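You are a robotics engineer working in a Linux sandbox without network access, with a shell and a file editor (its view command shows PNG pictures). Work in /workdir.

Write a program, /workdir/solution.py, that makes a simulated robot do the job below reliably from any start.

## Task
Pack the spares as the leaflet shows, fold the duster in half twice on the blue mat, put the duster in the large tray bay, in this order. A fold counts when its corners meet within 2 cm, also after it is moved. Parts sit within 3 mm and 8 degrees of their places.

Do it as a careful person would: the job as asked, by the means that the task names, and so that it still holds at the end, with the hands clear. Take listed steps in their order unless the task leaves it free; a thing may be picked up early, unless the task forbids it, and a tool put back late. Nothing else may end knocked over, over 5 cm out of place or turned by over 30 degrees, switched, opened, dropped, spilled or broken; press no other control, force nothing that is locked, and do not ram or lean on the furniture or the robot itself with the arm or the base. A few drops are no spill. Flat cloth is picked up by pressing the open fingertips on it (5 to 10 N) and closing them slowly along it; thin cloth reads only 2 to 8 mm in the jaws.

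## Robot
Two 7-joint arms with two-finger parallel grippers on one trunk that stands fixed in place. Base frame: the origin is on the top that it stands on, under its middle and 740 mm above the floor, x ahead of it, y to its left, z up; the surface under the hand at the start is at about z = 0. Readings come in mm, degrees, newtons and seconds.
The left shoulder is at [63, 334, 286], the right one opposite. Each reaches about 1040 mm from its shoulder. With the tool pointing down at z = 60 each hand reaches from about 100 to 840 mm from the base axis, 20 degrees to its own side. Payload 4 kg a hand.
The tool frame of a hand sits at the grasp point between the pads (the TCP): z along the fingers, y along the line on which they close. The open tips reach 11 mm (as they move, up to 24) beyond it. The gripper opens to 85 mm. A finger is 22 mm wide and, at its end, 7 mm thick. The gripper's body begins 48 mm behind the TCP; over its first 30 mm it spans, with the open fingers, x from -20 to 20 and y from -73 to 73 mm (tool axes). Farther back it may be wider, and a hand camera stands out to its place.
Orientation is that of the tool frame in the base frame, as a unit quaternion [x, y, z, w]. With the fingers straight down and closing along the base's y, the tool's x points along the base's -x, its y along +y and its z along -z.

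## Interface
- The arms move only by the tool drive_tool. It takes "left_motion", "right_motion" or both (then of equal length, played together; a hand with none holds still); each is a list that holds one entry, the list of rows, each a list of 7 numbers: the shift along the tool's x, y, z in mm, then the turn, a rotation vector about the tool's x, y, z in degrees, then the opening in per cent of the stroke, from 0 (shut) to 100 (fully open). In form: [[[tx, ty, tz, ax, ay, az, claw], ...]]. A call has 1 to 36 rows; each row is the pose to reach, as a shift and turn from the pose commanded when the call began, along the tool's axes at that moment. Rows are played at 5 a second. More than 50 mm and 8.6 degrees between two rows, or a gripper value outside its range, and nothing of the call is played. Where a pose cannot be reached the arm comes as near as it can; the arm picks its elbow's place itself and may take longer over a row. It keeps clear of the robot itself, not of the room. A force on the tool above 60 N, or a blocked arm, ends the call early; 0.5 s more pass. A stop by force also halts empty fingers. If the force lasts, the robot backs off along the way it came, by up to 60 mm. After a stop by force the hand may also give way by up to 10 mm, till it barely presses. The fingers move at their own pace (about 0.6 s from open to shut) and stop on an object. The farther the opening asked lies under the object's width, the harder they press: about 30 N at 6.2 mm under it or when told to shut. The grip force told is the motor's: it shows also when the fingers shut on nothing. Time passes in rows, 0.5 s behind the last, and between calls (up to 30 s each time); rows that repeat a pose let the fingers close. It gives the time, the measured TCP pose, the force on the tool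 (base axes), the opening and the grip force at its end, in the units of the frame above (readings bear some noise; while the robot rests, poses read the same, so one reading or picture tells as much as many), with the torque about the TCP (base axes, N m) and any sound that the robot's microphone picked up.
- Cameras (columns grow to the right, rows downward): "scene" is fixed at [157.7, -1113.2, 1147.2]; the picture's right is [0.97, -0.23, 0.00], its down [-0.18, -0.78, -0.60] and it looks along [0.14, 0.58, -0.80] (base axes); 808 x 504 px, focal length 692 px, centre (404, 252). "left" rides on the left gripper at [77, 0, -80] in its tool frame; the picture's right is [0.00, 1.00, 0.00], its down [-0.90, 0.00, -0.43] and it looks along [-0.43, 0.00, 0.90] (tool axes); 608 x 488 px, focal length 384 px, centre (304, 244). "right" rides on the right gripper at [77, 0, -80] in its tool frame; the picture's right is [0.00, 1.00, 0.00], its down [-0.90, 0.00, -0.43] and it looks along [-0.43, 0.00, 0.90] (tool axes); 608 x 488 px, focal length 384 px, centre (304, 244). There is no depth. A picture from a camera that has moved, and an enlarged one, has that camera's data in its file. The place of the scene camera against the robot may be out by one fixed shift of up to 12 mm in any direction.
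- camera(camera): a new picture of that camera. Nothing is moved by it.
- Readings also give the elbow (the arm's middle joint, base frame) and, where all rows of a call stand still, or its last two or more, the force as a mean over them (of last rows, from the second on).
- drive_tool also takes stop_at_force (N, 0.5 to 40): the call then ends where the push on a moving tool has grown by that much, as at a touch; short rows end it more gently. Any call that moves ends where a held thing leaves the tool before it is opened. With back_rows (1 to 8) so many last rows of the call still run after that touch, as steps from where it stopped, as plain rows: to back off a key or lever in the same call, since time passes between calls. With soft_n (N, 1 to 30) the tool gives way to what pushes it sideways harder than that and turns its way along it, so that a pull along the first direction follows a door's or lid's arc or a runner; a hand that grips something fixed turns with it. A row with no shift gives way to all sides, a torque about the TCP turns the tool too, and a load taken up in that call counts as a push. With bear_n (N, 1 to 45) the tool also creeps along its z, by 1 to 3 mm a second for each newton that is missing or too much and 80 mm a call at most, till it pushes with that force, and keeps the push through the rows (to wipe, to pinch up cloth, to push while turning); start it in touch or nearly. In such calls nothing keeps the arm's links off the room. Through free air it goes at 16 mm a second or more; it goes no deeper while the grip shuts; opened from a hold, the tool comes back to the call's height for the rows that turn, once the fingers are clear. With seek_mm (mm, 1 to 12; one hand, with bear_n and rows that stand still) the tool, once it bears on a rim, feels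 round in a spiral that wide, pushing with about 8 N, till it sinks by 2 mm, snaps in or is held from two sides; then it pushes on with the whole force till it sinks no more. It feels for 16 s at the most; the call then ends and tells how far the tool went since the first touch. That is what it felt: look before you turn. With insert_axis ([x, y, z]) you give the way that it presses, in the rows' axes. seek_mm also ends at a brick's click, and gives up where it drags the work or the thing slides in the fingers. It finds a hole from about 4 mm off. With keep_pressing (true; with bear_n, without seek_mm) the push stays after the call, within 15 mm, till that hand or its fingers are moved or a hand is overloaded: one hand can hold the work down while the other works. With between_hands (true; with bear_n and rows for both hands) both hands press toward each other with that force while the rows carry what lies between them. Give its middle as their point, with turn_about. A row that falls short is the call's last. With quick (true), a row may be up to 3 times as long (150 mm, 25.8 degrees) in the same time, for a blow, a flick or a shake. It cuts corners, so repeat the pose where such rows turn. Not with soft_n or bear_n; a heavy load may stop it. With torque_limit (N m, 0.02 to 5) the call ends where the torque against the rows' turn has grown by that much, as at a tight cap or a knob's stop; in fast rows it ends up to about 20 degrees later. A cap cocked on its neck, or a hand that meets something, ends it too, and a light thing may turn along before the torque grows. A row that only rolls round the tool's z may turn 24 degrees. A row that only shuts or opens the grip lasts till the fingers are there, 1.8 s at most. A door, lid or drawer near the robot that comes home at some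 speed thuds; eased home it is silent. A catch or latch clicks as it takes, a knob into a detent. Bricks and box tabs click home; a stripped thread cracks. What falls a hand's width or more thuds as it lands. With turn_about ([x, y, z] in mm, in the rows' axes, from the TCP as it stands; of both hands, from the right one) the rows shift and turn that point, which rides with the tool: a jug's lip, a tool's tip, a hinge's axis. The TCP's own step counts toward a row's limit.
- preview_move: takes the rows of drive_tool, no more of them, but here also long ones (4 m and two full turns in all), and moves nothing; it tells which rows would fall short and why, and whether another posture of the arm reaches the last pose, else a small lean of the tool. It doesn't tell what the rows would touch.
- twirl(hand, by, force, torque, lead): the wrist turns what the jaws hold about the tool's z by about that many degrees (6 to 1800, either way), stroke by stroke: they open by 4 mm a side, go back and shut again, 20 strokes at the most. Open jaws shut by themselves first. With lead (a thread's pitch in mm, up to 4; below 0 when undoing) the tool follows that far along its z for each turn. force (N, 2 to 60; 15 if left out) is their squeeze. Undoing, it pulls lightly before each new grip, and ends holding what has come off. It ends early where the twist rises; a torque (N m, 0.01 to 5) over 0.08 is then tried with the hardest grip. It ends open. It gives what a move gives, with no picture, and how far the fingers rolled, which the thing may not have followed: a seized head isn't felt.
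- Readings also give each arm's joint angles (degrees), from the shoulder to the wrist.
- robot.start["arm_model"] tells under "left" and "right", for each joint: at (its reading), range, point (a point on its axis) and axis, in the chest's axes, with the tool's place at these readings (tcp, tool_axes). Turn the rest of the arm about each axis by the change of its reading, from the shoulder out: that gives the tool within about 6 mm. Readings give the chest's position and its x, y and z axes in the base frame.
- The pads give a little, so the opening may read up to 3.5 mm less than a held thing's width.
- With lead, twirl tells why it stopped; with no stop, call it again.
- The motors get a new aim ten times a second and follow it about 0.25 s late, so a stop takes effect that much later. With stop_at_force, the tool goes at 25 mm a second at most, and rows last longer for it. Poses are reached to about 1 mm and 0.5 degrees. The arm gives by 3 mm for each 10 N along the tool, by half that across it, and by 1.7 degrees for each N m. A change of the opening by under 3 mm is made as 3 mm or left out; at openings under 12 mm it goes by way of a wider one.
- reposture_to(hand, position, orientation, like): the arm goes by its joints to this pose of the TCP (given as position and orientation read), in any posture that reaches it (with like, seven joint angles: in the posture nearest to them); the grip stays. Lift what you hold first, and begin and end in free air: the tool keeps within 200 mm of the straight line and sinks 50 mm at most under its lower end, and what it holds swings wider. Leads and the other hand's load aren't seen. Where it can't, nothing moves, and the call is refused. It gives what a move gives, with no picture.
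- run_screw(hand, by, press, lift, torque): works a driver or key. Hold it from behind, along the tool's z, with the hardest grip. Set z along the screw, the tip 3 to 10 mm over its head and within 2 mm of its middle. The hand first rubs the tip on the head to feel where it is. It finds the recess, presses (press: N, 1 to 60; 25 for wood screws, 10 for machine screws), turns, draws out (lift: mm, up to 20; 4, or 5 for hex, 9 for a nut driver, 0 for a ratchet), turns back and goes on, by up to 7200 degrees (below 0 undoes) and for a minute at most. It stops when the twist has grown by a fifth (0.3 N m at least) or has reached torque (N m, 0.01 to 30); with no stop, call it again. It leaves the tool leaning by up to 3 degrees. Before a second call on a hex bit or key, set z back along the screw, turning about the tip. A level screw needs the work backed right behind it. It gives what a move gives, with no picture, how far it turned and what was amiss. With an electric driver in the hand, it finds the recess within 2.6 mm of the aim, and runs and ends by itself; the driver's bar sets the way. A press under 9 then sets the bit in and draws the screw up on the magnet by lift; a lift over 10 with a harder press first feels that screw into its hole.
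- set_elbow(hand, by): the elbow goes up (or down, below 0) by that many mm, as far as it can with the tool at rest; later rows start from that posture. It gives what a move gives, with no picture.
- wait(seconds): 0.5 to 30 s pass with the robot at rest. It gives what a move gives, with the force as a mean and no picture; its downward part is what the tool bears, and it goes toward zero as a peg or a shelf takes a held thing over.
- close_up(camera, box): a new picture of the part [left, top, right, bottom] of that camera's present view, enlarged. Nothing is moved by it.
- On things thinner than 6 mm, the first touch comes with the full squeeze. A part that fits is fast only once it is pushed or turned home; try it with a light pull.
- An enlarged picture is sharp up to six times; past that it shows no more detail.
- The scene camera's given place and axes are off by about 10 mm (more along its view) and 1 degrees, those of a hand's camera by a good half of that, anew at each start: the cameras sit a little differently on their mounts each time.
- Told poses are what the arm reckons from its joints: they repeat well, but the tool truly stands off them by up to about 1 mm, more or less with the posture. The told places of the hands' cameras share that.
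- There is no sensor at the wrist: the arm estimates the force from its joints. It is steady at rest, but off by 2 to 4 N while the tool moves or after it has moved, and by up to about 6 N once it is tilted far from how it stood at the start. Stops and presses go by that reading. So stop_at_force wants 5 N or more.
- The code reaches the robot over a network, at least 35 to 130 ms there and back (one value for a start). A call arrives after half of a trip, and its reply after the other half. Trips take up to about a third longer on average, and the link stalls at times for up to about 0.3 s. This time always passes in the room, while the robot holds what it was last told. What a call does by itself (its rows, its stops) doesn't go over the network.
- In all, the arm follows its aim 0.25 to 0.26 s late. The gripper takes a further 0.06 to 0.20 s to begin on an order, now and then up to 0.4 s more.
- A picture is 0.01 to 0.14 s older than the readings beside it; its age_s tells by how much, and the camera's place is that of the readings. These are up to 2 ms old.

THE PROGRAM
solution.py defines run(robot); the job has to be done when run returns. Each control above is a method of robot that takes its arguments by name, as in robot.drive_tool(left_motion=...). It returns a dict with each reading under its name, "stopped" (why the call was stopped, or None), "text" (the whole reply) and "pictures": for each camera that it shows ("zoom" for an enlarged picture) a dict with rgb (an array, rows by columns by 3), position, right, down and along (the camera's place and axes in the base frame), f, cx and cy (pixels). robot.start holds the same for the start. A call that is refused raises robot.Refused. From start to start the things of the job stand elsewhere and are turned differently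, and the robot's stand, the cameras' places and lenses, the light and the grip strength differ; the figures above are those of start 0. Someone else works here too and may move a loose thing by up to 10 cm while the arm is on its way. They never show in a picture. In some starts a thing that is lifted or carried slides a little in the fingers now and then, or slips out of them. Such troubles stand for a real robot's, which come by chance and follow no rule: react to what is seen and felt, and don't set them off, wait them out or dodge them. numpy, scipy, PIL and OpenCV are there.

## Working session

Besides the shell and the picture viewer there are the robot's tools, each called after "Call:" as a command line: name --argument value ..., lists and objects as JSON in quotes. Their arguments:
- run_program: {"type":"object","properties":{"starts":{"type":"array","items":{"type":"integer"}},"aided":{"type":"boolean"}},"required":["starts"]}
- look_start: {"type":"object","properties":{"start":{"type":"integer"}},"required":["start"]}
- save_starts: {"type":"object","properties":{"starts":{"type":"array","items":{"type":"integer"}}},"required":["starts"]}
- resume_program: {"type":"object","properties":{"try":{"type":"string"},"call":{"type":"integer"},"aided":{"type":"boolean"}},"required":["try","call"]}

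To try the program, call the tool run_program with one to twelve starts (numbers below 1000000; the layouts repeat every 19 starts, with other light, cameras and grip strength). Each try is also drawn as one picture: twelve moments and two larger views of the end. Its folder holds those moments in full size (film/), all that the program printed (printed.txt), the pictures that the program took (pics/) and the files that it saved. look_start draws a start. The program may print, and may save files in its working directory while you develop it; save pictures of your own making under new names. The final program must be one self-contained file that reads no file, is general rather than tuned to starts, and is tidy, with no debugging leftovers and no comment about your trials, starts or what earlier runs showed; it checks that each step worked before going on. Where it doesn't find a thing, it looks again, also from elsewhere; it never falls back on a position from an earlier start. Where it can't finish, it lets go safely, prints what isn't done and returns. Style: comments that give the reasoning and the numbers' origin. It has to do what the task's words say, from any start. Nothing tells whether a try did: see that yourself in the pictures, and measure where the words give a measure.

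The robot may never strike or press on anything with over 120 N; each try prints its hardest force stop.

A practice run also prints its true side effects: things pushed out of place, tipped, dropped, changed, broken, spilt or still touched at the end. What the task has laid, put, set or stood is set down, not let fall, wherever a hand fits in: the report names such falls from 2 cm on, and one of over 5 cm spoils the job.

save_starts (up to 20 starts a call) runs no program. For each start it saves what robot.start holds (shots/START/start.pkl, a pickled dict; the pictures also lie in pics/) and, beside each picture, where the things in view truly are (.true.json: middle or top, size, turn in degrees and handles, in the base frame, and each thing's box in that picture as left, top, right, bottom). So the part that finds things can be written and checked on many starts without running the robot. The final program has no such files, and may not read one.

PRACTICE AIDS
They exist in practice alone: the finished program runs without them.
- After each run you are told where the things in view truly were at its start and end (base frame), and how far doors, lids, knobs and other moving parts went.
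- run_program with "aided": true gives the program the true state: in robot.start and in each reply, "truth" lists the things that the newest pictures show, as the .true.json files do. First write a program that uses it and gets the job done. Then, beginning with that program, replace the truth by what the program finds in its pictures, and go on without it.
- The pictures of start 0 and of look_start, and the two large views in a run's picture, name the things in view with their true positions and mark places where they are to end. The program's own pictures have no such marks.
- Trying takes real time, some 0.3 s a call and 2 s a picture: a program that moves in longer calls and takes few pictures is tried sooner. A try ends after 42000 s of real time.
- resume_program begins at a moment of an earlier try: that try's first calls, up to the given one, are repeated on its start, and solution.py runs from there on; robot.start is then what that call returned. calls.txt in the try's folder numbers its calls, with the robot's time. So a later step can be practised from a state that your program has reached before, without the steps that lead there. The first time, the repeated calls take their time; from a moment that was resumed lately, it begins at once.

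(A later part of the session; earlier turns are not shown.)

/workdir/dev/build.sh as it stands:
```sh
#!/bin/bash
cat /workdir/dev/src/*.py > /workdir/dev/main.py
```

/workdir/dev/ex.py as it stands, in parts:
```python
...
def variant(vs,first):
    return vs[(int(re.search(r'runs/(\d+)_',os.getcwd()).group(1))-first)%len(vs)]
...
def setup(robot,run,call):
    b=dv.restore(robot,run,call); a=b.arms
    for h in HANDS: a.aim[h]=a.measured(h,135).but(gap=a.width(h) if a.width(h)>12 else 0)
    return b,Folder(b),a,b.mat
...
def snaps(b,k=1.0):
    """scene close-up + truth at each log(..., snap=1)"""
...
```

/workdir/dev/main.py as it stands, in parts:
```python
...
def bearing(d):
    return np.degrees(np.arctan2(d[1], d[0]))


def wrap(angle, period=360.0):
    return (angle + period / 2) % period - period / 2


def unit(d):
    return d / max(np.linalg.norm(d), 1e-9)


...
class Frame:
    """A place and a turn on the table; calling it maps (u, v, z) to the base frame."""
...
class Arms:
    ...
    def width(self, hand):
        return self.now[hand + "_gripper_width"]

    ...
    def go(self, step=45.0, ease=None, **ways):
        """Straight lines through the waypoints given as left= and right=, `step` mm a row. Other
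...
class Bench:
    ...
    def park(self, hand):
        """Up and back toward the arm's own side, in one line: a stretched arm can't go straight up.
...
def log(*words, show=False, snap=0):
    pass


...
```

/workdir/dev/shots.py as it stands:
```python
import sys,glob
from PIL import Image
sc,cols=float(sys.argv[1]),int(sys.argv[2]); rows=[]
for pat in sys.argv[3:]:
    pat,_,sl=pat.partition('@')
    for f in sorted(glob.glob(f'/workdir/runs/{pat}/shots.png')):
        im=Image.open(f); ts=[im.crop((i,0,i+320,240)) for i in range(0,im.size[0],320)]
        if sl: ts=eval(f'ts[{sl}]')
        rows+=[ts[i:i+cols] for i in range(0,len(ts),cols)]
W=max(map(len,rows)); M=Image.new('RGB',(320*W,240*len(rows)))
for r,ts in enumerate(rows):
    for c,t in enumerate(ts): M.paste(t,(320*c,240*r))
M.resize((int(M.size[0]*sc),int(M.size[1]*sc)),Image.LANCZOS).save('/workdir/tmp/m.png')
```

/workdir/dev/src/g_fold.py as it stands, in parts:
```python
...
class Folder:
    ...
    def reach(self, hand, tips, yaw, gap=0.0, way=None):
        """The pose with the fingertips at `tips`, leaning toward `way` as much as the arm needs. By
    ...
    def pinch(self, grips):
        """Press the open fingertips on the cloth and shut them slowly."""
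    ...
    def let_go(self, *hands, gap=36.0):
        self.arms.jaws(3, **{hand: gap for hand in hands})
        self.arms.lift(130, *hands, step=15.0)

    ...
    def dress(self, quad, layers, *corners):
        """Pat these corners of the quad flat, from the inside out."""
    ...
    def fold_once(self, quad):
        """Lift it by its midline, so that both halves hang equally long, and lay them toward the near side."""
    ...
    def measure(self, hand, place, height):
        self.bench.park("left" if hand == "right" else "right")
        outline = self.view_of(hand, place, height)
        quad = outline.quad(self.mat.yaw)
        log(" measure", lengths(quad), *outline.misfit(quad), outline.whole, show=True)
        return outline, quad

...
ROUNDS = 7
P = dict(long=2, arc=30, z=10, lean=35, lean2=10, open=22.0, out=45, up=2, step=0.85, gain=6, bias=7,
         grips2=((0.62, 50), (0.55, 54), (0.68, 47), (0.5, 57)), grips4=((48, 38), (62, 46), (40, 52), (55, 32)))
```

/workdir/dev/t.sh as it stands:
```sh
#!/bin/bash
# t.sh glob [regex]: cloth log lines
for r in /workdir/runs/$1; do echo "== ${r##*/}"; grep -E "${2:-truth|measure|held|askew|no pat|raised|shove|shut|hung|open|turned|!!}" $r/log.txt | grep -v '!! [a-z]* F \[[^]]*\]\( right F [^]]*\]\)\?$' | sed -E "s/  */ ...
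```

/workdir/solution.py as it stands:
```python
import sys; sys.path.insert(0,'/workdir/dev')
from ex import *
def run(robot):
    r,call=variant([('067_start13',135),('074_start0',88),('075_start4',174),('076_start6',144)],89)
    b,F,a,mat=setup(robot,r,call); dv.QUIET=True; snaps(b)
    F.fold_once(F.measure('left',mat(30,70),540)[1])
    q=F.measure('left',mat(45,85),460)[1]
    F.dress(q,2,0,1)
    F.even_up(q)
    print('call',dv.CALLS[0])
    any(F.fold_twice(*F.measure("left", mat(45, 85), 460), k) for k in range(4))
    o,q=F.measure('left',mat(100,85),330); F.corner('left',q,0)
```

View /workdir/tmp/m.png

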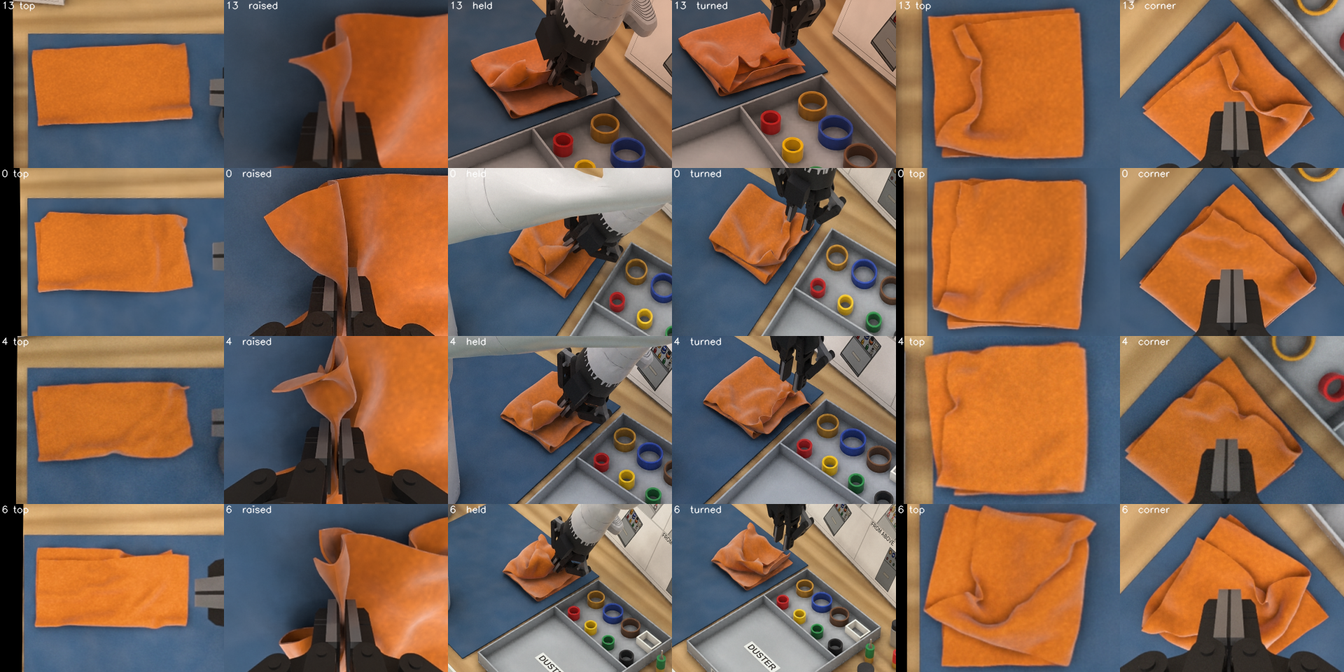

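```bash
cd /workdir
grep -n -i 'force\|!!' runs/089*/log.txt | cut -c1-220 | head; grep -n -i 'force' runs/089*/printed.txt | head -3; cat runs/089*/calls.txt | cut -c1-110 | sed -n '1,3p;60,80p'; ls -la --time-style=full-iso runs/089*/solution.py runs/089*/film.png runs/09[012]*/film.png
```

```text
1 1.4 s drive_tool
2 6.3 s drive_tool
3 11.1 s drive_tool
60 131.7 s drive_tool
61 134.4 s drive_tool
62 136.8 s drive_tool
63 139.2 s drive_tool
64 140.4 s drive_tool
65 142.8 s drive_tool
66 144.0 s drive_tool
67 148.9 s drive_tool
68 152.5 s drive_tool
69 154.6 s drive_tool
70 160.2 s drive_tool
71 162.1 s drive_tool
72 164.3 s drive_tool
73 167.3 s drive_tool
74 170.3 s drive_tool
75 170.4 s camera
76 170.8 s preview_move
77 173.7 s drive_tool
78 175.2 s drive_tool
79 177.6 s drive_tool
80 179.9 s drive_tool
-rw-r--r-- 1 agent agent 1714690 1970-01-01 00:00:00.000000000 +0000 runs/089_start13/film.png
-rw-r--r-- 1 agent agent     547 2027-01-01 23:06:38.706479882 +0000 runs/089_start13/solution.py
-rw-r--r-- 1 agent agent 1689752 1970-01-01 00:00:00.000000000 +0000 runs/090_start0/film.png
-rw-r--r-- 1 agent agent 1552188 1970-01-01 00:00:00.000000000 +0000 runs/091_start4/film.png
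-rw-r--r-- 1 agent agent 1666546 1970-01-01 00:00:00.000000000 +0000 runs/092_start6/film.png
```

```bash
cd /workdir; sed -i 's/gain=6, bias=7/gain=6, bias=0/' dev/src/g_fold.py; bash dev/build.sh
cat > solution.py <<'E'
import sys; sys.path.insert(0,'/workdir/dev')
from ex import *
def run(robot):
    r,call,frac=variant([('076_start6',144,.58),('075_start4',174,.72)],93)
    b,F,a,mat=setup(robot,r,call); dv.QUIET=True; snaps(b)
    q=F.measure('left',mat(30,70),540)[1]
    c=q.mean(0); n=(q[2]+q[3])/2; along=unit(q[3]-q[2]); yaw=135+wrap(bearing(along)+135)
    F.pinch({'left':F.reach('left',c+frac*(n-c),yaw,45)}); F.let_go('left',gap=30)
    F.fold_once(F.measure('left',mat(30,70),540)[1])
    q=F.measure('left',mat(45,85),460)[1]
    F.dress(q,2,0,1)
    q=F.measure('left',mat(45,85),460)[1]; b.park('left')
    print('call',dv.CALLS[0])
    c=(q[2]+q[3])/2; n=(q[0]+q[1])/2; p=c+frac*(n-c); along=unit(q[0]-q[1]+q[3]-q[2]); yaw=135+wrap(bearing(along)+135)
    f=Frame(p,bearing(along))
    F.pinch({'right':F.reach('right',p,yaw,40)}); main.log('  shut',a.width('right'),snap=1)
    way=lambda path,s=12.: a.go(s,-mat.v,right=[F.reach('right',f(u,0,z),yaw,way=-mat.v) for u,z in path])
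    way([(0,70)]); main.log('  half',a.width('right'),snap=1)
    way([(0,166),(165,166)]); main.log('  hung',a.width('right'),snap=1)
    way([(150,136),(113,101),(75,61),(35,26),(0,14)]); main.log('  laid',a.width('right'),snap=1)
    F.let_go('right',gap=34.)
    o,q=F.measure('left',mat(70,85),330)
E
```

```text
(no output)
```

Call:
resume_program --try "076_start6" --call 144 --aided true

```text
start 6: the program ran to its end; ended at 477 s after 58 calls; force stops 0; side effects: none; picture: runs/093_start6/film.png
truly, at the start (base frame, mm): spares tray middle [389.0, -438.0, 12.0], turned -45.0 degrees; red wire nozzle middle [615.0, -474.0, 23.0], turned -31.0 degrees; yellow wire nozzle middle [413.0, -666.0, 23.0], turned -77.0 degrees; green wire nozzle middle [561.0, -465.0, 23.0], turned -75.0 degrees; spare sensor middle [615.0, -416.0, 23.0], turned -34.0 degrees; oil dropper middle [577.0, -654.0, 37.0], turned -20.0 degrees; grease pot middle [475.0, -701.0, 16.0], turned -46.0 degrees; test wire spool middle [552.0, -525.0, 17.0], turned -35.0 degrees; fuse pack middle [452.0, -638.0, 16.0], turned -69.0 degrees; duster middle [184.0, -192.0, 23.0], its own corners [[86.0, -217.0, 16.0], [173.0, -241.0, 5.0], [193.0, -240.0, 18.0], [220.0, -118.0, 4.0]], 24% lying open; blue mat top [159.0, -201.0, 3.0], turned -45.0 degrees; large tray bay top [344.0, -483.0, 4.0], turned -45.0 degrees; leaflet middle [606.0, -135.0, 133.0], turned -55.0 degrees
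truly, at the end (base frame, mm): spares tray middle [389.0, -438.0, 12.0], turned -45.0 degrees; red wire nozzle middle [615.0, -474.0, 23.0], turned -31.0 degrees; yellow wire nozzle middle [413.0, -666.0, 23.0], turned -77.0 degrees; green wire nozzle middle [561.0, -465.0, 23.0], turned -75.0 degrees; spare sensor middle [615.0, -416.0, 23.0], turned -34.0 degrees; oil dropper middle [577.0, -654.0, 37.0], turned -20.0 degrees; grease pot middle [475.0, -701.0, 16.0], turned -46.0 degrees; test wire spool middle [552.0, -525.0, 17.0], turned -35.0 degrees; fuse pack middle [452.0, -638.0, 16.0], turned -69.0 degrees; duster middle [301.0, -212.0, 20.0], its own corners [[355.0, -183.0, 8.0], [256.0, -197.0, 4.0], [367.0, -233.0, 4.0], [381.0, -189.0, 6.0]], 22% lying open; blue mat top [159.0, -201.0, 3.0], turned -45.0 degrees; large tray bay top [344.0, -483.0, 4.0], turned -45.0 degrees; leaflet middle [606.0, -135.0, 133.0], turned -55.0 degrees
call 184
```

Call:
resume_program --try "075_start4" --call 174 --aided true

```text
start 4: the program ran to its end; ended at 563 s after 58 calls; force stops 0; side effects: none; picture: runs/094_start4/film.png
truly, at the start (base frame, mm): spares tray middle [354.0, -403.0, 12.0], turned -45.0 degrees; red wire nozzle middle [575.0, -557.0, 23.0], turned -39.0 degrees; yellow wire nozzle middle [421.0, -592.0, 23.0], turned -28.0 degrees; green wire nozzle middle [384.0, -618.0, 23.0], turned -31.0 degrees; spare sensor middle [600.0, -439.0, 23.0], turned -41.0 degrees; oil dropper middle [596.0, -509.0, 37.0], turned -61.0 degrees; grease pot middle [436.0, -653.0, 16.0], turned -18.0 degrees; test wire spool middle [504.0, -490.0, 17.0], turned -46.0 degrees; fuse pack middle [447.0, -523.0, 16.0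], turned -40.0 degrees; duster middle [148.0, -157.0, 23.0], its own corners [[51.0, -182.0, 16.0], [137.0, -205.0, 5.0], [158.0, -205.0, 18.0], [185.0, -83.0, 4.0]], 24% lying open; blue mat top [124.0, -166.0, 3.0], turned -45.0 degrees; large tray bay top [309.0, -448.0, 4.0], turned -45.0 degrees; leaflet middle [580.0, -166.0, 133.0], turned -54.0 degrees
truly, at the end (base frame, mm): spares tray middle [354.0, -403.0, 12.0], turned -45.0 degrees; red wire nozzle middle [575.0, -557.0, 23.0], turned -39.0 degrees; yellow wire nozzle middle [421.0, -592.0, 23.0], turned -28.0 degrees; green wire nozzle middle [384.0, -618.0, 23.0], turned -31.0 degrees; spare sensor middle [600.0, -439.0, 23.0], turned -41.0 degrees; oil dropper middle [596.0, -509.0, 37.0], turned -61.0 degrees; grease pot middle [436.0, -653.0, 16.0], turned -18.0 degrees; test wire spool middle [504.0, -490.0, 17.0], turned -46.0 degrees; fuse pack middle [447.0, -523.0, 16.0], turned -40.0 degrees; duster middle [273.0, -166.0, 22.0], its own corners [[343.0, -208.0, 4.0], [342.0, -161.0, 10.0], [358.0, -180.0, 4.0], [241.0, -103.0, 10.0]], 19% lying open; blue mat top [124.0, -166.0, 3.0], turned -45.0 degrees; large tray bay top [309.0, -448.0, 4.0], turned -45.0 degrees; leaflet middle [580.0, -166.0, 133.0], turned -54.0 degrees
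call 214
```

```bash
cd /workdir; bash dev/t.sh '09[34]_*' 'truth|shut|half|hung|laid|!!'; python3 dev/shots.py 0.8 5 '09[34]*@1:'
```

```text
== 093_start6
[146] truth -111,198,3 -101,-78,5 158,-72,7 152,195,6 |381 0.95
[155] truth -112,193,4 -90,-75,6 144,-76,8 152,195,6 |372 0.91
[171] truth -100,144,7 -88,125,16 175,149,4 159,157,15 |275 0.47
[183] truth -109,144,4 -81,131,8 176,149,4 159,158,11 |285 0.48
[191] shut 6.1 -92,150,4 -81,131,9 176,149,4 145,162,11 |268
[193] half 2 -52,173,4 -83,129,13 176,149,4 113,175,4 |260
[195] hung 2 205,154,42 84,69,12 170,126,4 224,150,45 |165
[197] laid 2.4 127,152,8 65,72,4 170,126,4 149,165,9 |125
[202] truth 127,152,8 67,72,4 171,125,4 150,166,6 |125 0.22
== 094_start4
[176] truth 178,-56,4 166,217,3 -103,213,9 -87,-48,15 |389 0.95
[185] truth 164,-61,4 166,215,5 -104,204,14 -74,-52,16 |377 0.91
[201] truth 185,134,4 164,154,11 -110,146,14 -89,156,4 |295 0.49
[213] truth 185,134,4 163,156,8 -111,150,10 -90,156,4 |297 0.49
[221] shut 1.9 185,134,4 146,162,7 -94,159,11 -90,156,4 |280
[223] half 1.9 185,134,4 107,171,4 -66,177,9 -89,156,4 |275
[225] hung 1.9 182,126,4 224,149,55 215,159,28 26,143,8 |204
[227] laid 1.9 182,126,4 142,158,11 168,154,4 35,128,8 |146
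[232] truth 182,126,4 148,159,10 173,156,4 35,128,10 |147 0.19
```

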